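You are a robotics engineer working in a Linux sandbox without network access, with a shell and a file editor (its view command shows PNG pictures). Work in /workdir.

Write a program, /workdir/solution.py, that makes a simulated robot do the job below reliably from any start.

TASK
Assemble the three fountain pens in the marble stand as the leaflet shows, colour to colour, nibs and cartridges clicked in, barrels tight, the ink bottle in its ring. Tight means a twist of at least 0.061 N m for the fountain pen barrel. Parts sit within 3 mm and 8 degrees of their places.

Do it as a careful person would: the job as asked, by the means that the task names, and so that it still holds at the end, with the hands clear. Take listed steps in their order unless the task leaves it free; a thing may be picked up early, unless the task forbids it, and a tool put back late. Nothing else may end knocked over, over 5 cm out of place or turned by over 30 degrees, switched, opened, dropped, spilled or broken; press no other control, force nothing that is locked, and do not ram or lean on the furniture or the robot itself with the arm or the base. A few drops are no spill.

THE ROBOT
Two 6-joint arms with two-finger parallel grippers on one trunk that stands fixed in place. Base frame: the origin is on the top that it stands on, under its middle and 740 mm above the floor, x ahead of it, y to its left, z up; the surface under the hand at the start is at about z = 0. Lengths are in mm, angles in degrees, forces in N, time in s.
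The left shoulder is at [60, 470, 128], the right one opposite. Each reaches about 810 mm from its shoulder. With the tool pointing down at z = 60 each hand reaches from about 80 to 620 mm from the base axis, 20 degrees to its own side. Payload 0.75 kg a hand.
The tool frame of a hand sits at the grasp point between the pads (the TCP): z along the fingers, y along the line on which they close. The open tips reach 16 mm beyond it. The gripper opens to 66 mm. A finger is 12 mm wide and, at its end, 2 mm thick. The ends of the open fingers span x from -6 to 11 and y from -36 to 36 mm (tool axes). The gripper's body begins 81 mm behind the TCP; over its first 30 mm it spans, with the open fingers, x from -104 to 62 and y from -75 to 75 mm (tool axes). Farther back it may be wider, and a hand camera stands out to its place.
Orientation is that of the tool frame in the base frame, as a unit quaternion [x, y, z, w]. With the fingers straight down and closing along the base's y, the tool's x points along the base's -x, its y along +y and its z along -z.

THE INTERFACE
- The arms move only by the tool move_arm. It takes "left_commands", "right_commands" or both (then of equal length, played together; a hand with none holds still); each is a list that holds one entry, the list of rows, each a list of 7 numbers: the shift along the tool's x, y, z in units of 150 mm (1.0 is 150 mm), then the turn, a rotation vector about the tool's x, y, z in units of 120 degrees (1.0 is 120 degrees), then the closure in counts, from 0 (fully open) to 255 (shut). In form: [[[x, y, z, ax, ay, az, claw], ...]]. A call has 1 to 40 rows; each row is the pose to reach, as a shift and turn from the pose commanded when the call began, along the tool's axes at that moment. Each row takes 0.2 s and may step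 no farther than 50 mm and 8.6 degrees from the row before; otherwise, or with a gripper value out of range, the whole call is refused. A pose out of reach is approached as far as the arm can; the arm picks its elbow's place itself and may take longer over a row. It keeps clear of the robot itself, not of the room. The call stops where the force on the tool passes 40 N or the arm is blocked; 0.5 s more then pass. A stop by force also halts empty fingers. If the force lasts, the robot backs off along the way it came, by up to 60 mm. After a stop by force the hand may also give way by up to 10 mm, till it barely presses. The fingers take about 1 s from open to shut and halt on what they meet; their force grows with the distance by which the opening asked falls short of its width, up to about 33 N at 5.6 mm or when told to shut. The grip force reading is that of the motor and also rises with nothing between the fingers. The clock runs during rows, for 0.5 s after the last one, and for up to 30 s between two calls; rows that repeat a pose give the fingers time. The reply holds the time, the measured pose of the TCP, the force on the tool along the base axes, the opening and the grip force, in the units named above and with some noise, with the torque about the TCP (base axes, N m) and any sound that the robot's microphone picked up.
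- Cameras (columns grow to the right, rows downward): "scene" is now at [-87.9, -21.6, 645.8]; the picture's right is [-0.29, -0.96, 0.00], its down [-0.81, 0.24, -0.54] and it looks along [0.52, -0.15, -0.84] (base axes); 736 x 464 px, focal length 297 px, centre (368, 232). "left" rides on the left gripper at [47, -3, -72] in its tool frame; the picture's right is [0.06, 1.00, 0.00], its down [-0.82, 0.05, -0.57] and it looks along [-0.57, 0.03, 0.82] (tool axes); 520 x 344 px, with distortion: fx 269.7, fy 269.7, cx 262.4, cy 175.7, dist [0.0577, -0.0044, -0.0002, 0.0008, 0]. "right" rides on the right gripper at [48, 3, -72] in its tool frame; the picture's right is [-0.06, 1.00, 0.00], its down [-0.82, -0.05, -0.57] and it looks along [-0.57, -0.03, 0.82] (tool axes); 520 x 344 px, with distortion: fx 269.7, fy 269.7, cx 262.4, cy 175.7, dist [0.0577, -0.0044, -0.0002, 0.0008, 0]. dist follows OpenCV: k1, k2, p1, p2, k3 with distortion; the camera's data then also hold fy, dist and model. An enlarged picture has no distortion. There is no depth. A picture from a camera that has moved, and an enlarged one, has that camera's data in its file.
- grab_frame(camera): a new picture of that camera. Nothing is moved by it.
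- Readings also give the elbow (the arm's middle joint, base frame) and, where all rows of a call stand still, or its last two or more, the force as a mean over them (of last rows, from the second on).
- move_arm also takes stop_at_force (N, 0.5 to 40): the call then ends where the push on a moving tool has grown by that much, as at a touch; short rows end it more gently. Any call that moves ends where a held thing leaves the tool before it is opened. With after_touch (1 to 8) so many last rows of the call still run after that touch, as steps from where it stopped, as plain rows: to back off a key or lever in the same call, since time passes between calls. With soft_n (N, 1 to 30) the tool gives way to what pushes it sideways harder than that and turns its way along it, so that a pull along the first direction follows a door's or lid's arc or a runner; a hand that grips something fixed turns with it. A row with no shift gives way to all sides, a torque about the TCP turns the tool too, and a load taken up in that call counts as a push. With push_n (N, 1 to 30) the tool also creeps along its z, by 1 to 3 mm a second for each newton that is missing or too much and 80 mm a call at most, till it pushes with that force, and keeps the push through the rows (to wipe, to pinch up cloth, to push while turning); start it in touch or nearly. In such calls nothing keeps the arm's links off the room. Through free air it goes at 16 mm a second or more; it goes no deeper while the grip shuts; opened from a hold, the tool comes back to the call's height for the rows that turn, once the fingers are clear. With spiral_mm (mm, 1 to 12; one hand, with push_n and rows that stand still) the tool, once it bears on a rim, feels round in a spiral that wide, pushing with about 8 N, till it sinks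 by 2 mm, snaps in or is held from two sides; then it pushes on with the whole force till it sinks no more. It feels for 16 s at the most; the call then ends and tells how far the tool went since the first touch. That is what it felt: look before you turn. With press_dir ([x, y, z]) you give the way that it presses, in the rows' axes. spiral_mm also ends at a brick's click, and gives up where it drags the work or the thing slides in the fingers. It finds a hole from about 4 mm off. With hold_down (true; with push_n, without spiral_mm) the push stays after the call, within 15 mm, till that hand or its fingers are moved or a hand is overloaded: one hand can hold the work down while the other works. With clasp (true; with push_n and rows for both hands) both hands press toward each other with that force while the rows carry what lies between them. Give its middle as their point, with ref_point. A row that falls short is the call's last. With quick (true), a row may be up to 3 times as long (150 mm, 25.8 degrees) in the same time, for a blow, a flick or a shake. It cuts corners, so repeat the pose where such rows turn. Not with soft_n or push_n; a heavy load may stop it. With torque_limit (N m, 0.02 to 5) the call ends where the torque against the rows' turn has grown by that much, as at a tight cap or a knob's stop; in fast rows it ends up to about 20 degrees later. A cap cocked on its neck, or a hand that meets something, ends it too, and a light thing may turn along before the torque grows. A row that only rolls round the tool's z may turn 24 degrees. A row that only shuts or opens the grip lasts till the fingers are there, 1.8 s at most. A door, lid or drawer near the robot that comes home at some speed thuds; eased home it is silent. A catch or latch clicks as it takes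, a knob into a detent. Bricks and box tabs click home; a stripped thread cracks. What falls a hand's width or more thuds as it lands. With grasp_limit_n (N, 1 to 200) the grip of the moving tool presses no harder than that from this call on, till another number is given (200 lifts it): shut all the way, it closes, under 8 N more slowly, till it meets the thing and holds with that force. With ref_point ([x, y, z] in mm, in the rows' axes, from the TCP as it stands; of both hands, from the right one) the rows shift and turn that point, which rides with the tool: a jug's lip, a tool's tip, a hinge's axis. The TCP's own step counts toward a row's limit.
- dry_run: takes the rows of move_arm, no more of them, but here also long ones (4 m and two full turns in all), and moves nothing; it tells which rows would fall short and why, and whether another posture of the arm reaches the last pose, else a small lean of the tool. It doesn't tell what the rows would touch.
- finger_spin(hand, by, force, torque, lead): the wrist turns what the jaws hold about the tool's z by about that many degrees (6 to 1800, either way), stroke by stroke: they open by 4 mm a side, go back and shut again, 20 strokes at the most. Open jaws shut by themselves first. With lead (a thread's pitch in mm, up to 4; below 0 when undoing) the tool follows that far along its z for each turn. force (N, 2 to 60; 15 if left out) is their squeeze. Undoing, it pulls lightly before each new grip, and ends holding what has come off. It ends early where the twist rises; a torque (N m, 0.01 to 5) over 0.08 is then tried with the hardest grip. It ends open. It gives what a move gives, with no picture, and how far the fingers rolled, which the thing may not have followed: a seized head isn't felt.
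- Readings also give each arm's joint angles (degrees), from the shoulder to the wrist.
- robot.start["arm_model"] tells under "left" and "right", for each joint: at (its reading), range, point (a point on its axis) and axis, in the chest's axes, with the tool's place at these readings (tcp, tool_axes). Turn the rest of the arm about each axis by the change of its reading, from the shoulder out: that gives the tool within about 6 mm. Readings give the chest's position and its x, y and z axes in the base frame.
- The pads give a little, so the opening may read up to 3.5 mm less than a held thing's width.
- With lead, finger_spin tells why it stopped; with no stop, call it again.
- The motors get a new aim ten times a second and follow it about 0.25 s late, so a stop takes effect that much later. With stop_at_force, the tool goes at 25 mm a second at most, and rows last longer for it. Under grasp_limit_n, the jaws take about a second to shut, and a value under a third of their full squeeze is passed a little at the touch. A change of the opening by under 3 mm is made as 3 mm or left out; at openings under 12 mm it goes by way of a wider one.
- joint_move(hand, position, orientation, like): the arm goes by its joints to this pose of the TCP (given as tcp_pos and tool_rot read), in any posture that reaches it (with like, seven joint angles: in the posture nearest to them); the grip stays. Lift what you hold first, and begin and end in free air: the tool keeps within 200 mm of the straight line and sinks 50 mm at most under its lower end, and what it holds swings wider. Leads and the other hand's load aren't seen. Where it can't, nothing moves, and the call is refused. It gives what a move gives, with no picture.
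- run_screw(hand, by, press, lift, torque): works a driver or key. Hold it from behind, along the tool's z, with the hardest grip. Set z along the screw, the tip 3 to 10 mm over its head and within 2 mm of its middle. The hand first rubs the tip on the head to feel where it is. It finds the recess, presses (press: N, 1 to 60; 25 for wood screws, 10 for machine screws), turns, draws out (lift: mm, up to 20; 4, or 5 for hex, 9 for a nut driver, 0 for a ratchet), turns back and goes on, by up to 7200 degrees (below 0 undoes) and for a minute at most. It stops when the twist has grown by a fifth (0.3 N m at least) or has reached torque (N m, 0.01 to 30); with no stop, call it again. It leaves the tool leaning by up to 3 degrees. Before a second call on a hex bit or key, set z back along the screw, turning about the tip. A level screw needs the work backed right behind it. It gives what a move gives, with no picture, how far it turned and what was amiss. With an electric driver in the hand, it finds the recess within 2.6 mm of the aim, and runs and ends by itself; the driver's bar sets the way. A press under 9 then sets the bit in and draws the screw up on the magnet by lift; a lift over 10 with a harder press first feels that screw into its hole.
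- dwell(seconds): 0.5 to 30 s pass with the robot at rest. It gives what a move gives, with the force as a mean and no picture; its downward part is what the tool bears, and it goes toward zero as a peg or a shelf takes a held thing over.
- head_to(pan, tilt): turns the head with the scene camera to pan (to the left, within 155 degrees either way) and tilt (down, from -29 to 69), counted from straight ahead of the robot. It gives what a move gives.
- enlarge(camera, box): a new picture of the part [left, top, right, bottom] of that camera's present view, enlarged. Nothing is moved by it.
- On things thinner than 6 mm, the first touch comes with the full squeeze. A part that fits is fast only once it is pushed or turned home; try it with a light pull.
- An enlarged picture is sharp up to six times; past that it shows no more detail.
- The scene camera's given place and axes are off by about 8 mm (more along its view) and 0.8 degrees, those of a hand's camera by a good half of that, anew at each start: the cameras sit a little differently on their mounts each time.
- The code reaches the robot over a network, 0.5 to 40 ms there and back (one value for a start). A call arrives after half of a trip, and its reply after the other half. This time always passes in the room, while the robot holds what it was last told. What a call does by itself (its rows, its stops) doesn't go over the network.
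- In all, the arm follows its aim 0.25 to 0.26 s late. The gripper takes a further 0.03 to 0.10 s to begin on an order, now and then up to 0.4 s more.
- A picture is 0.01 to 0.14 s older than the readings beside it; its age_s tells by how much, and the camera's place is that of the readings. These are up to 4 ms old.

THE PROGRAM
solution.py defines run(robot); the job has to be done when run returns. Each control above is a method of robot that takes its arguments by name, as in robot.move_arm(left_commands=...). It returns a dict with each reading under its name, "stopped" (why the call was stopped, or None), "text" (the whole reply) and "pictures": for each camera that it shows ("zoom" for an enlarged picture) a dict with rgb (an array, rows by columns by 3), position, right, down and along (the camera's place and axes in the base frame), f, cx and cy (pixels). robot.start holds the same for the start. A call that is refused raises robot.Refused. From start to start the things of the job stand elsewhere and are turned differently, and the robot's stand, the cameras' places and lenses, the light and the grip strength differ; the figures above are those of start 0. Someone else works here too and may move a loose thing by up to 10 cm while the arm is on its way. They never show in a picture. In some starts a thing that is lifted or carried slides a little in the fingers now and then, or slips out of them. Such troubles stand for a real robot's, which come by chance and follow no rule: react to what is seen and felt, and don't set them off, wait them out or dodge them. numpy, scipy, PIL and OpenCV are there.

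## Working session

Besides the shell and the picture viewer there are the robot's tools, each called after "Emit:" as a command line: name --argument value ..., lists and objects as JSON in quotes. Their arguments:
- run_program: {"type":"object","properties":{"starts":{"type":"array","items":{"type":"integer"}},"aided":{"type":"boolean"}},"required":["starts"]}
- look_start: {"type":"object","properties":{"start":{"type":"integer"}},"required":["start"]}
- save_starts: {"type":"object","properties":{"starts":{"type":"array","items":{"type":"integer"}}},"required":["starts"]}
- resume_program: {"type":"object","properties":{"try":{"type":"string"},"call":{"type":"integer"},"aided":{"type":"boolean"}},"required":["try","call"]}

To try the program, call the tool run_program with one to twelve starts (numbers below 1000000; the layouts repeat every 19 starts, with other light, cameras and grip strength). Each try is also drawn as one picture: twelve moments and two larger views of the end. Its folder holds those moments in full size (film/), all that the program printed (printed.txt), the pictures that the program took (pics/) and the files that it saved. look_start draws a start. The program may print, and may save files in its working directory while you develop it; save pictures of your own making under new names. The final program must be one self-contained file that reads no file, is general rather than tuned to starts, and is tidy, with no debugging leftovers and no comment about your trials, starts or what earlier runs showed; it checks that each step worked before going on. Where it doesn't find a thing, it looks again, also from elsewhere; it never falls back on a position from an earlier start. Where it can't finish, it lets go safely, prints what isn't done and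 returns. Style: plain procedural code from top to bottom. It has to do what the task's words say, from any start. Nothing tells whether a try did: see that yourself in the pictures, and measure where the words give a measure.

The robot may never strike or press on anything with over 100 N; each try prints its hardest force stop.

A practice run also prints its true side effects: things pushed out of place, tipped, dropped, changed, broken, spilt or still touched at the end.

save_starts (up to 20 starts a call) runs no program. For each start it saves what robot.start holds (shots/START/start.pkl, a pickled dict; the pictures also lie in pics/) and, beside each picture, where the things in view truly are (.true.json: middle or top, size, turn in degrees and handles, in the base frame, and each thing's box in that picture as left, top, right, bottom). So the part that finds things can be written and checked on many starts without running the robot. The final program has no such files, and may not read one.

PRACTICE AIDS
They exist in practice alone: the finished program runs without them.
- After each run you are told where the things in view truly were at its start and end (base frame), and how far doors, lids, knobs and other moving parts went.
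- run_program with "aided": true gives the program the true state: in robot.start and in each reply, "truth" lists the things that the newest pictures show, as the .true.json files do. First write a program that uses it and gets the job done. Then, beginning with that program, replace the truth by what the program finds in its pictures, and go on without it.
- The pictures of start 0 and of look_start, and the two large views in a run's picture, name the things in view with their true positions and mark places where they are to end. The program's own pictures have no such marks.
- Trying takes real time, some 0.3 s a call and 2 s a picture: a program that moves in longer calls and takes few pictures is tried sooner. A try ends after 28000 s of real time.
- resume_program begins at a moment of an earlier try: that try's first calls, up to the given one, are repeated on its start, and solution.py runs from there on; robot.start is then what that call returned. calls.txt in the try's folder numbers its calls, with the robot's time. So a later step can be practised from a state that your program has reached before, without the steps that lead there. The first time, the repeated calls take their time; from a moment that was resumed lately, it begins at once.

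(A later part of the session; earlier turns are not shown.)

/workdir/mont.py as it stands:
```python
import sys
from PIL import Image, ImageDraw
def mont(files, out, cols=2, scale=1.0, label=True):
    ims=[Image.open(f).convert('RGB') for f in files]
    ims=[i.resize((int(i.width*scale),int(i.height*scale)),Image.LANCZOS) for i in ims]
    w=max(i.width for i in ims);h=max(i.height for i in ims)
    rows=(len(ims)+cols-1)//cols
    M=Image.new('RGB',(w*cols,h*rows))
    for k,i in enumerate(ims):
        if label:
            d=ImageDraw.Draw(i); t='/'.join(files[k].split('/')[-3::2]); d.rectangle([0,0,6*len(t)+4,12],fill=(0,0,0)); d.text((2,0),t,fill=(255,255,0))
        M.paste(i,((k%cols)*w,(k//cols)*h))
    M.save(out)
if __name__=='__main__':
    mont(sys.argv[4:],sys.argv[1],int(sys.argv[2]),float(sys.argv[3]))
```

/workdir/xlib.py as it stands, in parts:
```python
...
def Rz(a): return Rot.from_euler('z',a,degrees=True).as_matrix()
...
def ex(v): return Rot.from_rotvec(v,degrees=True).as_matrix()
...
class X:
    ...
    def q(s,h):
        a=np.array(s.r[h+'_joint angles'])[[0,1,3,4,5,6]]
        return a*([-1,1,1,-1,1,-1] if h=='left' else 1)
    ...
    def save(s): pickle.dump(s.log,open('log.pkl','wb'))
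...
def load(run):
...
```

Emit:
run_program --starts '[0]'

```text
start 0: the program ran to its end; ended at 81 s after 88 calls; force stops 0; side effects: none; picture: runs/005_start0/film.png
truly, at the start (base frame, mm): marble pen stand middle [226.0, -106.0, 24.0], turned 169.0 degrees; fountain pen cap middle [418.0, 46.0, 29.0], turned -61.0 degrees; fountain pen cap middle [136.0, 99.0, 29.0], turned -67.0 degrees; fountain pen cap middle [102.0, 194.0, 29.0], turned -6.0 degrees; ink bottle middle [392.0, -366.0, 27.0], turned -49.0 degrees; nib section middle [404.0, 181.0, 44.0], turned 109.0 degrees; ink cartridge middle [119.0, -323.0, 37.0], turned 105.0 degrees; fountain pen barrel middle [163.0, -265.0, 57.0], turned 105.0 degrees; nib section middle [374.0, 266.0, 44.0], turned 109.0 degrees; ink cartridge middle [107.0, -279.0, 37.0], turned 105.0 degrees; fountain pen barrel middle [174.0, -308.0, 57.0], turned 105.0 degrees; nib section middle [389.0, 224.0, 44.0], turned 109.0 degrees; ink cartridge middle [96.0, -236.0, 37.0], turned 105.0 degrees; fountain pen barrel middle [151.0, -221.0, 57.0], turned 105.0 degrees; letter block middle [313.0, 515.0, 21.0], turned -90.0 degrees; thumb nut middle [405.0, 540.0, 7.0], turned 90.0 degrees
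truly, at the end (base frame, mm): marble pen stand middle [226.0, -106.0, 24.0], turned 169.0 degrees; fountain pen cap middle [418.0, 46.0, 29.0], turned -61.0 degrees; fountain pen cap middle [136.0, 99.0, 29.0], turned -67.0 degrees; fountain pen cap middle [102.0, 194.0, 29.0], turned -6.0 degrees; ink bottle middle [392.0, -366.0, 27.0], turned -49.0 degrees; nib section middle [408.0, 185.0, 44.0], turned 113.0 degrees; ink cartridge middle [119.0, -323.0, 37.0], turned 105.0 degrees; fountain pen barrel middle [163.0, -265.0, 57.0], turned 105.0 degrees; nib section middle [395.0, 275.0, 44.0], turned 115.0 degrees; ink cartridge middle [107.0, -279.0, 37.0], turned 105.0 degrees; fountain pen barrel middle [174.0, -308.0, 57.0], turned 105.0 degrees; nib section middle [401.0, 230.0, 44.0], turned 114.0 degrees; ink cartridge middle [96.0, -236.0, 37.0], turned 105.0 degrees; fountain pen barrel middle [151.0, -221.0, 57.0], turned 105.0 degrees; cartridge holder middle [136.0, -272.0, 16.0], turned -75.0 degrees; nib holder middle [372.0, 225.0, 27.0], turned -81.0 degrees
skip stand [253.42 -90.17 174.13] None
skip stand [277.76 -76.12 131.63] None
skip stand [231.5  -74.82 174.13] None
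skip stand [205.65 -81.74 174.13] None
skip stand [ 194.34 -106.    174.13] None
skip stand [ 166.23 -106.    131.63] None
```

```bash
cd /workdir; R=$(ls -d runs/* | tail -1); cat $R/printed.txt; python3 - <<EOF
from xlib import *
from mont import mont
L,P=load('$R')
print([(i,p['tag']) for i,p in enumerate(P) if p['tag']!='stand']); print({k:v for k,v in P[0].items() if k in('f','cx','cy','dist')})
mont([p['file'] for p in P if p['tag'].endswith('z')],'tmp/a.png',3)
EOF
```

```text
skip stand [253.42 -90.17 174.13] None
skip stand [277.76 -76.12 131.63] None
skip stand [231.5  -74.82 174.13] None
skip stand [205.65 -81.74 174.13] None
skip stand [ 194.34 -106.    174.13] None
skip stand [ 166.23 -106.    131.63] None
[(0, 'full'), (21, 'sock'), (22, 'sockz'), (23, 'sock'), (24, 'sockz'), (25, 'sock'), (26, 'sockz'), (27, 'barrel'), (28, 'barrelz'), (29, 'barrel'), (30, 'barrelz'), (31, 'bottle'), (32, 'bottlez'), (33, 'bottle'), (34, 'bottlez'), (35, 'nib'), (36, 'nibz'), (37, 'nib'), (38, 'nibz'), (39, 'cap'), (40, 'capz'), (41, 'cap'), (42, 'capz')]
{'f': 277.7, 'cx': 262.6, 'cy': 176.8}
```

View /workdir/tmp/a.png

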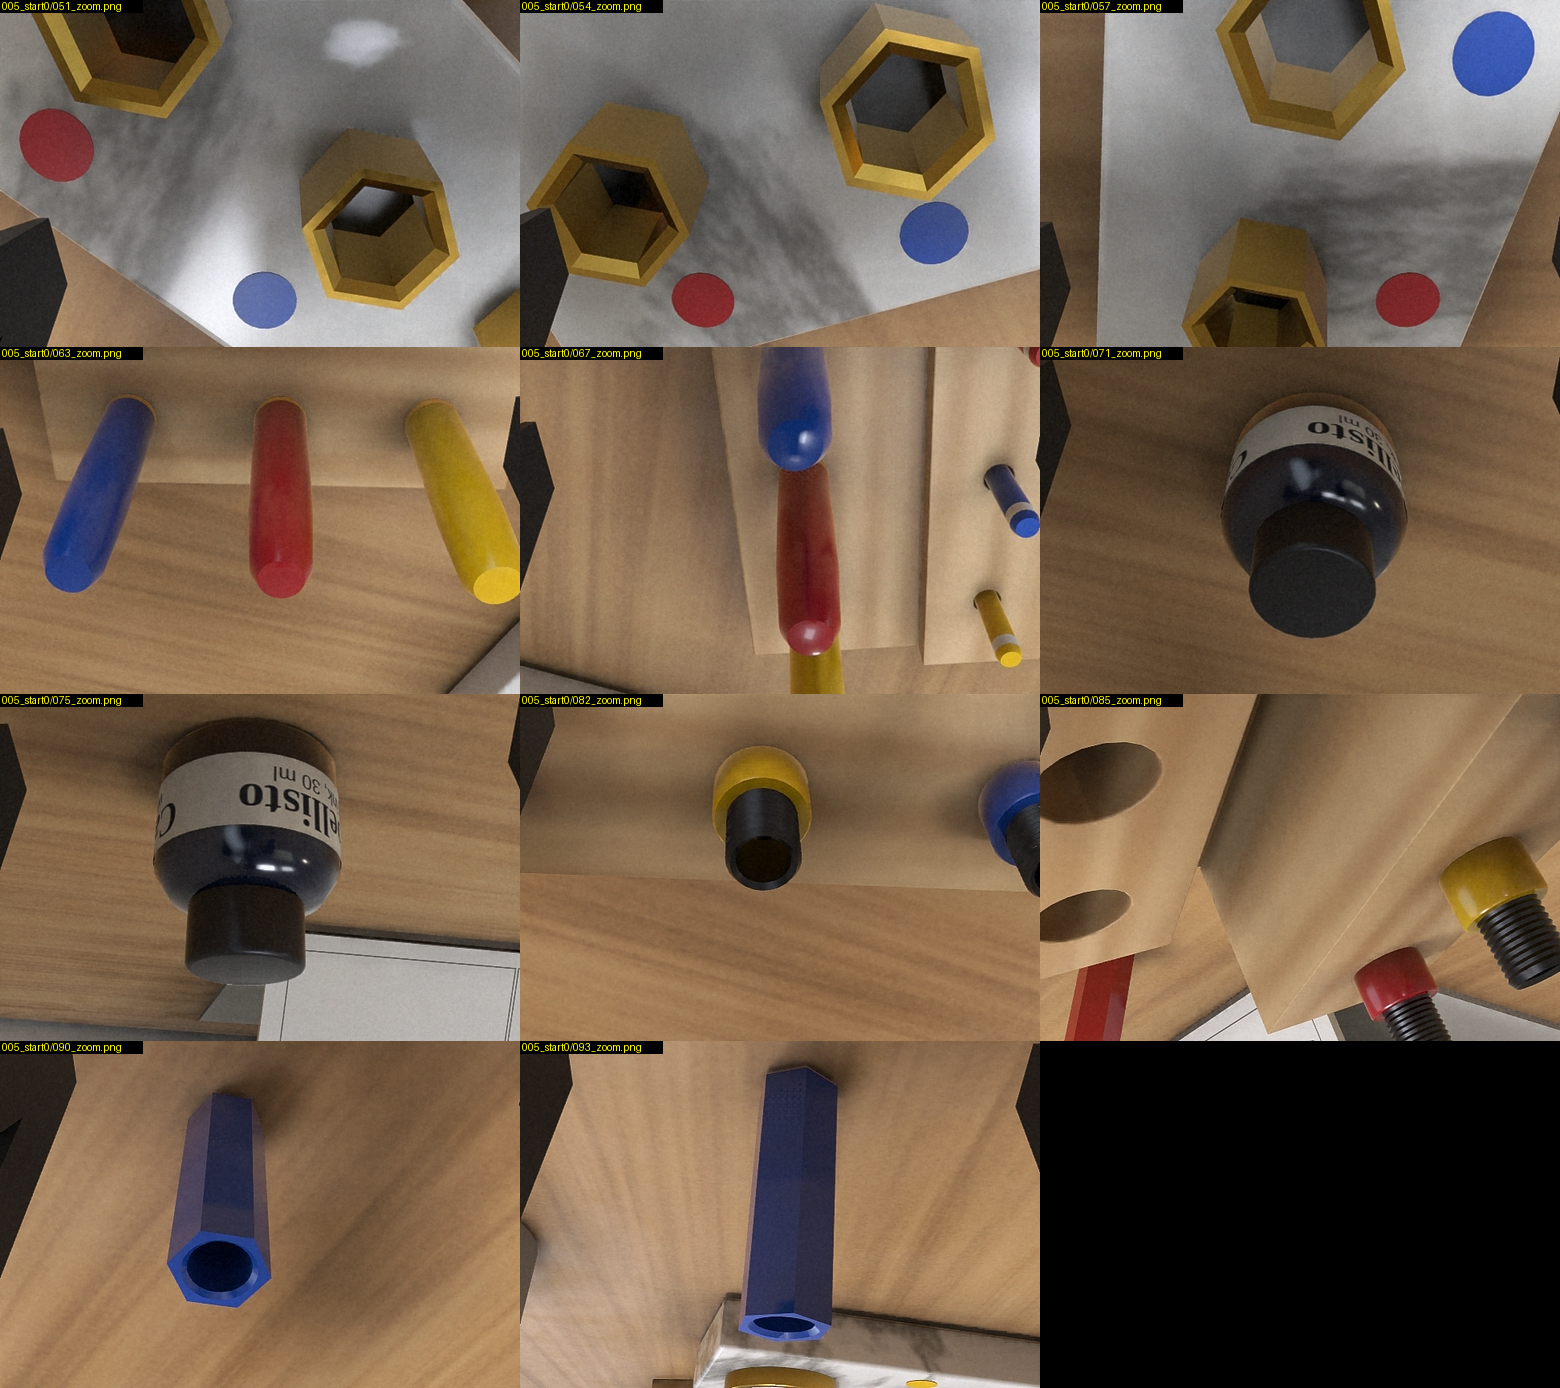

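```bash
cd /workdir
python3 - <<'EOF'
import json,numpy as np,cv2
np.set_printoptions(precision=2,suppress=True)
c=json.load(open('runs/001_start0/pics/006_zoom.json'))
K=np.array([[c['f'],0,c['cx']],[0,c['f'],c['cy']],[0,0,1]])
from scipy.optimize import least_squares
from xlib import *
R0=np.array([c['right'],c['down'],c['along']]).T; p0=np.array(c['position'])
Rs=Rz(169); ps=np.array([226,-106,0.])
def pr(x,P):
    R=ex(x[:3])@R0; Q=((Rs@np.array(P,float).T).T+ps-p0-x[3:6])@R
    return Q[:,:2]/Q[:,2:]*c['f']+[c['cx'],c['cy']]
px=np.array([(268,46),(407,37),(454,412),(289,429),(290,443),(453,427)])
def res(x): return np.r_[(pr(x,[(-118,-42,x[6]),(-118,42,x[6]),(118,42,x[6]),(118,-42,x[6]),(118,-42,0),(118,42,0)])-px).ravel(),x[:3]/1,x[3:6]/10]
s=least_squares(res,[0]*6+[20]); x=s.x; print(x,s.fun)
def bp(u,z):
    return least_squares(lambda v:pr(x,[(v[0],v[1],z)])[0]-u,[0,0]).x
for u in [(298,96),(303,173),(308,256),(285,96),(310,96)]: print('dot',bp(u,x[6]))
for u in [(352,69),(360,147),(369,231),(328,70),(376,68),(339,52),(363,51)]: print('sock',bp(u,48))
for u in [(366,349),(316,349),(416,349),(322,349)]: print('ring',bp(u,x[6]+8))
EOF
python3 -c "
from PIL import Image
a=Image.open('/workdir/runs/001_start0/pics/006_zoom.png').crop((250,20,480,460)).resize((690,1320),Image.LANCZOS); a.rotate(90,expand=True).save('/workdir/tmp/a.png')"
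```

```text
[-0.36 -0.6   0.38 -2.56 -5.84 -5.25 22.27] [ 0.14  0.46 -0.78 -0.71  0.59  1.25 -0.45 -0.81  1.07 -0.81 -0.65  0.58 -0.36 -0.6   0.38 -0.26 -0.58 -0.53]
dot [-80.6  -26.03]
dot [-28.29 -26.15]
dot [ 23.73 -26.48]
dot [-81.29 -33.66]
dot [-79.96 -18.99]
sock [-79.36   6.21]
sock [-27.12   6.43]
sock [24.7   6.86]
sock [-79.91  -7.53]
sock [-78.8   19.97]
sock [-91.91  -0.32]
sock [-91.36  13.56]
ring [82.95  0.12]
ring [ 80.6  -25.47]
ring [85.29 25.71]
ring [ 80.88 -22.4 ]
```

View /workdir/tmp/a.png

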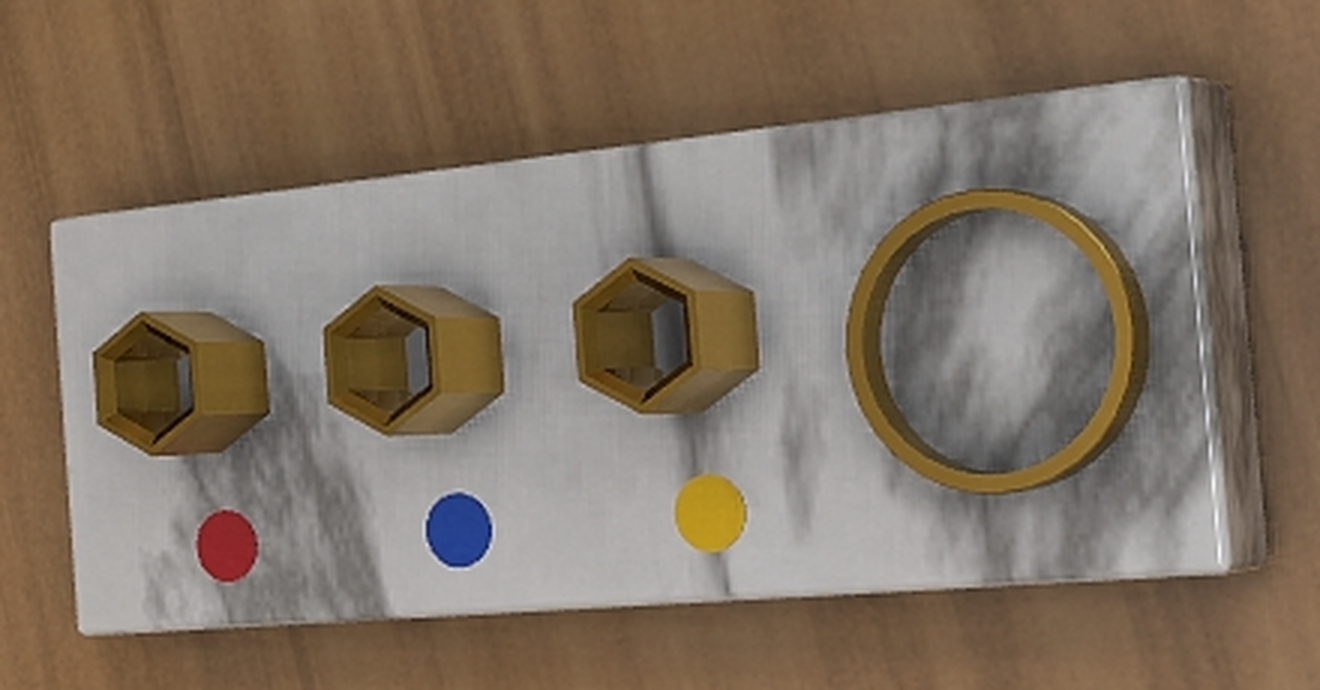

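```bash
cd /workdir; python3 - <<'EOF'
import numpy as np,cv2,pickle,json
np.set_printoptions(precision=2,suppress=True,linewidth=200)
def ch(rgb):
    l=np.log(rgb.astype(float)+10); return np.stack([l[...,0]-l[...,1],l[...,1]-l[...,2],l.mean(-1)],-1)
for s in range(19):
    st=pickle.load(open(f'shots/{s}/start.pkl','rb')); o=[]
    for c in('scene','left','right'):
        x=ch(cv2.blur(st['pictures'][c]['rgb'],(3,3))).reshape(-1,3)
        w=x[(x[:,0]+x[:,1]>0.4)&(x[:,2]>4)]; g=x[(np.abs(x[:,0])+np.abs(x[:,1])<0.3)&(x[:,2]>4.6)]; f=x[x[:,2]<3.9]
        o+=[np.median(w,0),np.median(g,0)[:2]]
    print(s,*o)
from xlib import *
L,P=load('runs/005_start0')
for i,pts in ((22,[(55,145),(265,300),(120,100),(350,150),(380,280),(250,60),(30,300)]),(28,[(100,150),(280,150),(450,130),(495,240),(200,60),(200,250)]),(36,[(240,70),(240,85),(240,120),(500,120),(100,100)]),(40,[(230,130),(185,180),(260,170),(190,200)])):
    x=ch(cv2.blur(P[i]['rgb'],(5,5))); print(i,*[x[v,u] for u,v in pts])
EOF
```

```text
0 [0.24 0.31 4.68] [0.04 0.05] [0.23 0.32 4.87] [0.03 0.03] [0.23 0.31 4.74] [0.03 0.03]
1 [0.26 0.35 4.65] [0.07 0.08] [0.24 0.37 4.88] [0.06 0.09] [0.3  0.41 4.75] [0.11 0.13]
2 [0.22 0.36 4.91] [0.03 0.08] [0.22 0.36 5.08] [0.03 0.06] [0.25 0.37 4.97] [0.09 0.11]
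3 [0.26 0.32 4.77] [0.07 0.06] [0.23 0.31 4.86] [0.04 0.03] [0.31 0.33 4.88] [0.14 0.09]
4 [0.28 0.34 4.63] [0.09 0.1 ] [0.27 0.33 4.71] [0.04 0.04] [0.24 0.32 4.5 ] [0.02 0.02]
5 [0.25 0.37 4.87] [0.08 0.09] [0.24 0.38 5.1 ] [0.07 0.1 ] [0.27 0.41 4.82] [0.11 0.14]
6 [0.26 0.37 4.79] [0.07 0.1 ] [0.31 0.43 4.85] [0.1  0.12] [0.31 0.41 4.78] [0.12 0.14]
7 [0.22 0.25 4.84] [0.03 0.  ] [0.23 0.28 4.75] [ 0.01 -0.01] [0.26 0.29 5.04] [0.09 0.03]
8 [0.21 0.27 4.7 ] [0.01 0.  ] [0.2  0.28 4.6 ] [ 0.   -0.01] [0.23 0.29 4.92] [0.06 0.06]
9 [0.31 0.38 5.02] [0.11 0.08] [0.24 0.36 4.97] [0.03 0.05] [0.26 0.37 4.82] [0.05 0.05]
10 [0.21 0.36 4.91] [0.02 0.08] [0.21 0.35 4.84] [-0.01  0.05] [0.27 0.36 4.7 ] [0.06 0.06]
11 [0.2  0.33 4.89] [0.02 0.07] [0.21 0.33 5.01] [0.03 0.03] [0.19 0.3  4.79] [-0.02  0.02]
12 [0.31 0.4  4.64] [0.11 0.11] [0.27 0.41 4.94] [0.08 0.1 ] [0.26 0.39 4.9 ] [0.08 0.12]
13 [0.26 0.36 4.75] [0.06 0.08] [0.22 0.36 4.96] [0.02 0.06] [0.25 0.35 4.76] [0.07 0.09]
14 [0.22 0.35 4.95] [0.05 0.08] [0.18 0.33 5.01] [0.01 0.06] [0.2  0.33 5.03] [0.05 0.09]
15 [0.2  0.28 4.93] [0.02 0.02] [0.2  0.27 4.77] [-0.02 -0.04] [0.21 0.28 4.96] [0.03 0.02]
16 [0.25 0.36 4.98] [0.06 0.09] [0.28 0.38 4.83] [0.06 0.08] [0.24 0.37 4.84] [0.07 0.12]
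17 [0.26 0.34 4.84] [0.07 0.08] [0.25 0.33 4.74] [0.02 0.04] [0.24 0.37 4.95] [0.09 0.13]
18 [0.25 0.35 4.78] [0.06 0.07] [0.26 0.38 5.14] [0.07 0.08] [0.18 0.32 4.66] [-0.04  0.02]
22 [ 0.89 -0.05  4.32] [-0.13 -0.38  4.89] [0.25 0.78 4.39] [0.17 0.36 4.31] [0.27 0.69 3.99] [0.01 0.01 4.84] [ 0.04 -0.02  3.87]
28 [-0.14 -0.55  4.36] [0.98 0.06 4.26] [0.22 1.36 4.48] [0.2  1.35 4.86] [0.19 0.26 4.6 ] [0.25 0.32 4.71]
36 [0.27 1.37 4.47] [0.26 1.61 4.16] [ 0.   -0.06  3.95] [ 0.   -0.07  3.78] [0.24 0.31 4.52]
40 [-0.11 -0.41  3.99] [ 0.08 -0.27  4.49] [ 0.18 -0.1   4.45] [-0.17 -0.56  4.49]
```

```bash
cd /workdir; cat > vis0.py <<'EOF'
import numpy as np, cv2
from scipy.spatial.transform import Rotation

def turn(v): return cv2.Rodrigues(np.radians(np.asarray(v, float)))[0]
def turn_of(R): return Rotation.from_matrix(R[:3, :3]).as_rotvec(degrees=True)
def frame(p=(0, 0, 0), R=np.eye(3)):
    T = np.eye(4); T[:3, :3] = R; T[:3, 3] = p
    return T
def apply(T, P): return np.asarray(P, float) @ T[:3, :3].T + T[:3, 3]
inv = np.linalg.inv
RED, BLUE, YELLOW, BRASS, MARBLE, BLACK, WHITE, PLAIN = range(8)

def lathe(profile, at=(0, 0), sides=72, creases=()):
    """profile rows: (r, z, material of the face up to the next row)."""
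    def ring(r, z, n):
        a = (np.arange(n + 1) + 0.5) * 2 * np.pi / n
        r = r / np.cos(np.pi / n) if n < 12 else r
        return np.c_[at[0] + r * np.cos(a), at[1] + r * np.sin(a), np.full(n + 1, z)]
    a = (np.arange(sides) + 1.0) * 2 * np.pi / sides
    normals = []
    for (r0, z0, _), (r1, z1, _) in zip(profile, profile[1:]):
        n = np.c_[(z1 - z0) * np.cos(a), (z1 - z0) * np.sin(a), np.full(sides, r0 - r1)]
        normals.append(n / np.linalg.norm(n, axis=1, keepdims=True))
    rows, tris = [], []
    def add(A, B, n1, n2, m1, m2, mark):
        length = np.linalg.norm(B[0] - A[0]); k = max(1, int(round(length / 1.0)))
        for s in (np.arange(k) + 0.5) / k:
            rows.append(np.c_[A + (B - A) * s, (B - A) / length, n1, n2, np.tile([m1, m2, mark, length / k], (sides, 1))])
    for i, (r, z, m) in enumerate(profile):
        A = ring(r, z, sides)
        if 0 < i < len(profile) - 1 and r > 0:
            before = profile[i - 1][2]
            add(A[:-1], A[1:], normals[i - 1], normals[i], before, m, 1 if before != m else 2 if i in creases else 0)
        if i < len(profile) - 1:
            r1, z1, _ = profile[i + 1]
            if z1 != z and r > 0 and r1 > 0:
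                add(A[:-1], ring(r1, z1, sides)[:-1], np.roll(normals[i], 1, 0), normals[i], m, m, 2 if sides == 6 and z1 > z and 'sides' in creases else 0)
            A, B = ring(r, z, min(sides, 18)), ring(r1, z1, min(sides, 18))
            tris += [np.stack([A[:-1], A[1:], B[1:]], 1), np.stack([A[:-1], B[1:], B[:-1]], 1)]
    return {'edges': np.vstack(rows), 'tris': np.vstack(tris)}

def moved(shape, T):
    E = shape['edges'].copy()
    E[:, :3] = apply(T, E[:, :3])
    for k in (3, 6, 9): E[:, k:k + 3] = E[:, k:k + 3] @ T[:3, :3].T
    return {'edges': E, 'tris': apply(T, shape['tris'])}
def joined(shapes):
    return {k: np.vstack([s[k] for s in shapes]) for k in ('edges', 'tris')}
def block(lo, hi, m):
    lo, hi = np.array(lo, float), np.array(hi, float)
    n = 40.0
    s = lathe([(0, lo[2], m), (n, lo[2], m), (n, hi[2], m), (0, hi[2], m)], sides=4)
    k = np.r_[(hi - lo)[:2] / (2 * n), 1]; c = np.r_[(hi + lo)[:2] / 2, 0]
    s['edges'][:, :3] = s['edges'][:, :3] * k + c
    s['edges'][:, 15] *= np.abs(s['edges'][:, 3:6]) @ k
    s['tris'] = s['tris'] * k + c
    return s

def hidden(P, tris):
    A, B, C = tris[:, 0], tris[:, 1], tris[:, 2]
    ab, bc, ca = np.cross(A, B), np.cross(B, C), np.cross(C, A)
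    d = np.einsum('ij,ij->i', ab, C)
    front = d < -1e-6
    u, v, w = P @ ab[front].T, P @ bc[front].T, P @ ca[front].T
    return ((u < 0) & (v < 0) & (w < 0) & ((u + v + w) * 0.994 < d[front])).any(1)

def pixels(pic, P):
    return P[..., :2] / P[..., 2:] * pic['f'] + [pic['cx'], pic['cy']]

def step(x, lo, hi): return np.clip((x - lo) / (hi - lo), 0, 1)
def prepare(pic):
    rgb = pic['rgb'].astype(np.float32)
    log = np.log(cv2.GaussianBlur(rgb, (0, 0), 1.0) + 10)
    a, b, light = log[..., 0] - log[..., 1], log[..., 1] - log[..., 2], log.mean(2)
    maps = [step(a - 0.7 * np.maximum(b, 0), 0.1, 0.55), step(-b - 0.3 * a, -0.1, 0.3), step(b - np.maximum(a - .3, 0), 0.4, 0.95), step(b, 0.1, 0.5),
            step(np.hypot(a - 0.03, b - 0.03), 0.35, 0.1), step(np.hypot(a, b), 0.35, 0.15) * step(light, 4.6, 4.0), step(np.hypot(a - 0.05, b - 0.05), 0.4, 0.15) * step(light, 3.9, 4.4)]
    return {'f': pic['f'], 'cx': pic['cx'] - OFF, 'cy': pic['cy'] - OFF, 'rgb': cv2.GaussianBlur(rgb, (0, 0), 0.7), 'maps': np.stack(maps).astype(np.float32)}
OFF = 0.5

def outline(shape, T, blockers=None):
    """Visible outline points of a shape at T in the camera's frame."""
    E = shape['edges']; eye = inv(T)[:3, 3]
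    ray = eye - E[:, :3]; ray /= np.linalg.norm(ray, axis=1, keepdims=True)
    f1, f2 = np.einsum('ij,ij->i', ray, E[:, 6:9]), np.einsum('ij,ij->i', ray, E[:, 9:12])
    rim = (f1 > 0) != (f2 > 0)
    keep = rim | ((E[:, 14] > 0) & (f1 > 0.08) & (f2 > 0.08))
    E, rim, first, ray = E[keep], rim[keep], (f1 > 0)[keep], ray[keep]
    P = apply(T, E[:, :3])
    tris = apply(T, shape['tris'])
    out = np.where(rim[:, None], E[:, 6:9] + E[:, 9:12], np.cross(E[:, 6:9], E[:, 3:6]))
    side = np.cross(ray, E[:, 3:6]); length = np.linalg.norm(side, axis=1)
    side *= (np.sign(np.einsum('ij,ij->i', side, out)) / np.maximum(length, 1e-6))[:, None]
    side = side @ T[:3, :3].T
    tris = tris if blockers is None else np.vstack([tris, blockers])
    ok = (P[:, 2] > 20) & (length > 0.15) & ~hidden(P + side * np.where(rim, 0.3, 0.0)[:, None], tris)
    inner = np.where(first, E[:, 12], E[:, 13]).astype(int)
    outer = np.where(rim, -1, E[:, 13]).astype(int)
    return {k: v[ok] for k, v in dict(P=E[:, :3], side=side, inner=inner, outer=outer, weight=E[:, 15] * length, index=np.flatnonzero(keep)).items()}

def lines(pic, o, T, reach):
    P = apply(T, o['P']); u = pixels(pic, P)
    n = o['side'][:, :2] / np.linalg.norm(o['side'][:, :2], axis=1, keepdims=True)
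    h, w = pic['rgb'].shape[:2]
    ok = (u[:, 0] > 4) & (u[:, 0] < w - 5) & (u[:, 1] > 4) & (u[:, 1] < h - 5)
    return u, n, ok

def sample(img, uv):
    return cv2.remap(img, uv[..., 0].astype(np.float32), uv[..., 1].astype(np.float32), cv2.INTER_LINEAR, borderMode=cv2.BORDER_REPLICATE)

def profiles(pic, o, u, n, reach, fine):
    """Edge strength along each normal, from -reach to reach px in half pixels."""
    s = np.arange(-2 * reach - 3, 2 * reach + 4) / 2
    t = n[:, ::-1] * [1, -1]
    uv = u[:, None] + s[None, :, None] * n[:, None]
    if fine:
        c = sum(sample(pic['rgb'], uv + k * t[:, None]) for k in (-1.5, 0, 1.5)) / 3
        g = c[:, 4:-2] - c[:, 2:-4]
        g = np.sqrt(0.3 * g.mean(2) ** 2 + g.var(2) * 2) / (np.median(c.mean(2), axis=1, keepdims=True) + 30) * 6
        return g
    g = np.zeros((len(u), 4 * reach + 1), np.float32)
    for m in np.unique(np.r_[o['inner'], o['outer']]):
        if 0 <= m < PLAIN:
            sign = (o['inner'] == m) * 1.0 - (o['outer'] == m)
            if sign.any():
                c = sample(pic['maps'][m], uv[sign != 0])
                g[sign != 0] += (c[:, :-6] - c[:, 6:]) * (sign / np.where(o['outer'] >= 0, 2, 1))[sign != 0, None]
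    return g

def measure(pic, o, T, reach, fine):
    u, n, ok = lines(pic, o, T, reach)
    if not fine: ok &= (o['inner'] != o['outer']) & (o['inner'] != PLAIN)
    o = {k: v[ok] for k, v in o.items()}; u, n = u[ok], n[ok]
    if not len(u): return None
    g = profiles(pic, o, u, n, reach, fine)
    s = np.arange(-2 * reach, 2 * reach + 1) / 2
    peak = np.zeros(g.shape, bool); peak[:, 1:-1] = (g[:, 1:-1] >= g[:, :-2]) & (g[:, 1:-1] > g[:, 2:])
    score = np.where(peak, np.minimum(g, 0.7) * np.exp(-0.7 * (s / reach) ** 2), 0)
    k = np.clip(score.argmax(1), 1, g.shape[1] - 2); i = np.arange(len(k))
    a, b, c = g[i, k - 1], g[i, k], g[i, k + 1]
    d = s[k] + 0.5 * np.clip(0.5 * (a - c) / np.minimum(a - 2 * b + c, -1e-6), -.5, .5)
    strength = step(score[i, k], 0.07, 0.3)
    return dict(P=o['P'], n=n, aim=np.einsum('ij,ij->i', u, n) + d, strength=strength, weight=o['weight'], index=o['index'], pic=pic, u=u + n * d[:, None], inner=o['inner'])

def residuals(m, T):
    pic = m['pic']; P = apply(T, m['P']); z = P[:, 2:]
    r = m['aim'] - np.einsum('ij,ij->i', pixels(pic, P), m['n'])
    g = np.c_[m['n'], -np.einsum('ij,ij->i', m['n'], P[:, :2] / z)] * pic['f'] / z
    g = g @ T[:3, :3]
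    return r, np.c_[g, np.radians(np.cross(m['P'], g))]

def twist(T): return np.r_[T[:3, 3], turn_of(T)]
def untwist(x): return frame(x[:3], turn(x[3:]))

def shift_search(pic, shape, T, blockers, reach):
    o = outline(shape, T, blockers); u, n, ok = lines(pic, o, T, reach)
    ok &= o['inner'] != o['outer']
    o = {k: v[ok] for k, v in o.items()}; u, n = u[ok], n[ok]
    r = np.arange(-reach, reach + 1, 2); D = np.stack(np.meshgrid(r, r), -1).reshape(-1, 2)
    total = np.zeros(len(D))
    for m in np.unique(o['inner']):
        k = o['inner'] == m
        uv = u[k, None] + D[None]
        total += o['weight'][k] @ (sample(pic['maps'][m], uv - 3 * n[k, None]) - sample(pic['maps'][m], uv + 3 * n[k, None]))
    d = D[total.argmax()]
    c = apply(T, o['P'].mean(0)); a = c / c[2]; b = a + np.r_[d / pic['f'], 0]
    return frame(R=turn(np.degrees(np.cross(a, b) / np.linalg.norm(a) / np.linalg.norm(b)))) @ T

def fit(pics, shape, T0, prior, blockers=None, start=None, stages=((3, 0), (2, 0), (1, 0), (0.6, 0), (0.3, 1), (0.2, 1))):
    T = T0 if start is None else start
    for mm, fine in stages:
        o = outline(shape, T, blockers)
        depth = np.median(apply(T, o['P'])[:, 2])
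        M = []
        for pic in pics:
            reach = max(2 if fine else 3, int(round(mm * pic['f'] / depth)))
            m = measure(pic, o, T, reach, fine)
            if m: M.append((m, reach))
        for it in range(4):
            H = prior.copy(); b = -prior @ twist(inv(T0) @ T); seen = total = 0
            for m, reach in M:
                r, J = residuals(m, T)
                scale = max(0.5, reach * (0.6, 0.4, 0.3, 0.25)[it])
                good = m['strength'] / (1 + (r / scale) ** 2) ** 2
                w = good * m['weight'] * 0.25 / scale ** 2
                H += J.T @ (J * w[:, None]); b += J.T @ (w * r)
                m['r'] = r; m['good'] = good
                seen += m['weight'] @ ((np.abs(r) < 1.0) * (m['strength'] > 0.3)); total += m['weight'].sum()
            T = T @ untwist(np.linalg.solve(H, b))
    return dict(T=T, info=H - prior, match=seen / max(total, 1e-6), length=total, M=[m for m, _ in M])

def cam_frame(p): 
    R = np.array([p['right'], p['down'], p['along']]).T
    U, _, V = np.linalg.svd(R)
    return frame(p['position'], U @ V)

def draw(raw, pic, shape, T, blockers=None, res=None, k=2):
    im = cv2.resize(raw['rgb'], None, fx=k, fy=k, interpolation=cv2.INTER_CUBIC)
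    o = outline(shape, T, blockers); u = (pixels(pic, apply(T, o['P'])) + .5) * k - .5
    good = {}
    if res:
        for m in res['M']:
            if m['pic'] is pic: good = dict(zip(m['index'], m['good']))
    for p, i in zip(u, o['index']):
        cv2.circle(im, (int(p[0] * 8), int(p[1] * 8)), 8, (0, 255, 0) if good.get(i, 0) > 0.25 else (255, 0, 255), -1, cv2.LINE_AA, 3)
    return im
EOF
cat > m1.py <<'EOF'
from xlib import load,Rz
from vis0 import *
import time
np.set_printoptions(precision=2, suppress=True, linewidth=200)
def stand(d):
    top,sx,sp,sy,ro,ri,dy,dr,rx,r1,r0,rz,hx,hy,zt,rb=d
    S=[block((-hx,-hy,0),(hx,hy,top),MARBLE)]
    for i in range(3):
        S.append(lathe([(ro+1,top,MARBLE),(ro,top,BRASS),(ro,zt,BRASS),(ri,zt,BRASS),(rb,zt-2,BRASS),(rb,top,BRASS)],(sx+sp*i,sy),6,creases=(2,3)))
        S.append(lathe([(dr+1,top+.2,MARBLE),(dr,top+.2,i),(0,top+.2,i)],(sx+sp*i,dy),36))
    S.append(lathe([(r1+1,top,MARBLE),(r1,top,BRASS),(r1,rz,BRASS),(r0,rz,BRASS),(r0,top,MARBLE),(r0-1,top,MARBLE)],(rx,0)))
    return joined(S)
D=np.array([22,-80,52,6,12,10.3,-26,7,82,26,23,28,118,42,48,8.6])
def fingers(w):
    S=[]
    for s in(1,-1):
        pts=np.array([[x,s*(w/2+y),z] for x,y,z in [(-9,-2,19),(10,-2,19),(-9,5,19),(10,5,19),(-25,-2,-60),(25,-2,-60),(-25,40,-60),(25,40,-60)]])
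        from scipy.spatial import ConvexHull
        t=pts[ConvexHull(pts).simplices]; n=np.cross(t[:,1]-t[:,0],t[:,2]-t[:,0]); fl=np.einsum('ij,ij->i',n,t[:,0]-pts.mean(0))<0
        t[fl]=t[fl][:,::-1]; S.append(t)
    return np.vstack(S)
def tool(p): 
    h=p['cam']; return frame(p['state'][h+'_tcp_pos'],Rotation.from_quat(p['state'][h+'_tool_rot']).as_matrix())
def undist(p):
    if 'dist' not in p: return p
    K=np.array([[p['f'],0,p['cx']-.5],[0,p['f'],p['cy']-.5],[0,0,1]]); q=dict(p); q['rgb']=cv2.undistort(p['rgb'],K,np.array(p['dist'])); return q
if __name__=='__main__':
    L,P=load('runs/005_start0'); S=stand(D); W=frame((226,-106,0),Rz(169)); ims=[]; out=[]
    for i,p in enumerate(P):
        if p['tag'] not in('stand','sock','full'): continue
        t=time.time(); p=undist(p); pic=prepare(p); C=cam_frame(p); T0=inv(C)@W; B=apply(inv(C)@tool(p),fingers(66))
        T1=shift_search(pic,S,T0,B,40)
        r=fit([pic],S,T0,np.diag([1/400]*3+[1/25]*3),B,T1,stages=((8,0),(5,0),(3,0),(2,0),(1,0),(.5,1),(.3,1)))
        Ct=W@inv(r['T']); 
        print(i,p['cam'],'%.2f %d'%(r['match'],r['length']),Ct[:3,3]-C[:3,3],turn_of(Ct@inv(C)),p['state'][p['cam']+'_joint angles'],'%.2f'%(time.time()-t))
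        ims.append(draw(p,pic,S,r['T'],B,r,1)); out.append((i,r['T']))
    import pickle; pickle.dump(out,open('tmp/T.pkl','wb'))
    cv2.imwrite('tmp/a.png',np.vstack([np.hstack(ims[k:k+3]) for k in (1,7,13,21)])[:,:,::-1])
EOF
python3 m1.py
```

```text
0 right 0.91 801 [ 5.01 -3.37 -7.9 ] [-1.6  -1.06  2.28] [61.0, 11.3, 0.0, 88.8, 0.1, 80.4, 60.5] 0.23
1 right 0.74 1256 [-1.37 -5.14 -8.44] [-0.65 -1.95  2.15] [68.8, 12.3, 0.0, 85.6, 0.2, 82.8, 128.5] 0.16
2 right 0.75 1065 [-0.2  -5.46 -7.91] [-0.52 -1.22  2.32] [66.8, 12.3, 0.0, 95.5, 0.2, 72.7, 126.8] 0.14
3 right 0.71 1172 [-0.16 -2.87 -7.36] [-1.61 -1.59  2.31] [77.8, 27.3, 0.0, 73.2, -13.1, 95.2, 138.3] 0.23
4 right 0.80 1001 [ -5.76  -2.57 -11.22] [-1.22 -2.19  2.77] [53.8, 3.7, 0.0, 105.7, 20.0, 65.3, 106.5] 0.19
5 right 0.74 1244 [  2.45  -0.33 -10.49] [-1.89 -2.11  1.99] [69.5, 6.6, 0.0, 93.3, 0.1, 81.2, 69.6] 0.16
6 right 0.83 1129 [ 5.32 -3.74 -8.31] [-1.35 -1.05  2.67] [67.1, 10.3, 0.0, 98.8, 0.1, 71.4, 66.9] 0.15
7 right 0.76 1100 [ 5.4  -2.93 -6.1 ] [-0.95 -1.95  2.58] [83.8, 6.2, 0.0, 105.3, -20.8, 69.1, 91.2] 0.19
8 right 0.85 1160 [ 1.48 -3.73 -9.93] [-1.22 -1.02  2.36] [55.1, 18.1, 0.0, 84.7, 16.1, 89.8, 53.7] 0.20
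9 right 0.78 1430 [ 6.92  3.96 -6.6 ] [-2.46 -1.62  2.43] [65.8, 3.9, 0.0, 97.6, 0.2, 80.1, 6.0] 0.28
10 right 0.72 1182 [ 4.92 -3.36 -9.33] [-0.18 -2.27  2.58] [65.7, 9.2, 0.0, 100.3, 0.2, 70.9, 5.6] 0.23
11 right 0.73 1208 [ 5.99  0.89 -7.32] [-1.38 -2.38  2.48] [67.7, -10.6, 0.0, 124.4, -3.3, 47.8, 9.7] 0.22
12 right 0.73 1214 [ 2.4   1.08 -8.07] [-1.78 -1.9   2.06] [64.6, 27.6, 0.0, 70.0, 1.4, 103.3, 4.6] 0.16
13 right 0.83 1356 [ 2.05  7.53 -5.06] [-2.42 -2.2   2.35] [61.9, 6.7, 0.0, 93.9, -0.2, 81.1, -58.2] 0.21
14 right 0.87 1127 [ 2.6   7.36 -5.32] [-2.21 -2.14  2.57] [64.1, 9.8, 0.0, 99.1, -0.2, 71.5, -56.1] 0.17
15 right 0.71 1235 [-0.71  3.4  -8.21] [-0.95 -2.48  2.63] [47.9, 1.9, 0.0, 110.5, 20.6, 64.4, -80.4] 0.23
16 right 0.83 1184 [ 3.37  4.86 -5.33] [-1.67 -1.96  2.12] [74.6, 20.7, 0.0, 80.9, -14.1, 93.5, -44.7] 0.20
17 right 0.70 1271 [-2.17  1.64 -5.48] [-0.7  -2.57  2.19] [61.4, 11.9, 0.0, 87.5, -0.1, 82.5, -108.5] 0.21
18 right 0.63 1156 [-1.49  5.92 -6.37] [-1.55 -2.28  2.74] [63.9, 11.9, 0.0, 96.9, -0.1, 72.0, -106.2] 0.24
19 right 0.77 1173 [-6.59  5.71 -3.35] [-1.8  -3.14  2.49] [49.5, 19.7, 0.0, 85.1, 16.8, 86.4, -123.0] 0.21
20 right 0.80 1163 [-0.83  6.97 -4.66] [-1.6  -2.86  2.34] [78.1, 9.5, 0.0, 97.9, -20.5, 74.4, -86.3] 0.19
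21 right 0.87 895 [ 2.34  6.76 -5.41] [-2.27 -1.9   2.69] [59.9, 15.4, 0.0, 96.9, -0.1, 69.0, -60.6] 0.18
23 right 0.77 946 [ 5.57  2.93 -7.06] [-2.59 -1.64  2.85] [59.6, 15.7, 0.0, 96.5, 0.0, 68.8, -0.7] 0.20
25 right 0.84 764 [ 4.23 -3.46 -7.86] [-1.67 -0.96  2.76] [59.1, 15.7, 0.0, 96.5, 0.1, 68.7, 58.5] 0.18
43 left 0.75 1027 [-1.58  3.2   0.94] [ 1.75 -0.06  1.81] [67.4, 29.7, 0.0, 71.5, 11.5, 64.8, -36.0] 0.23
44 left 0.77 1254 [ 2.55 -0.83  2.22] [ 1.3  -0.49  2.28] [80.0, 27.4, 0.0, 73.5, -10.7, 63.2, 33.2] 0.22
```

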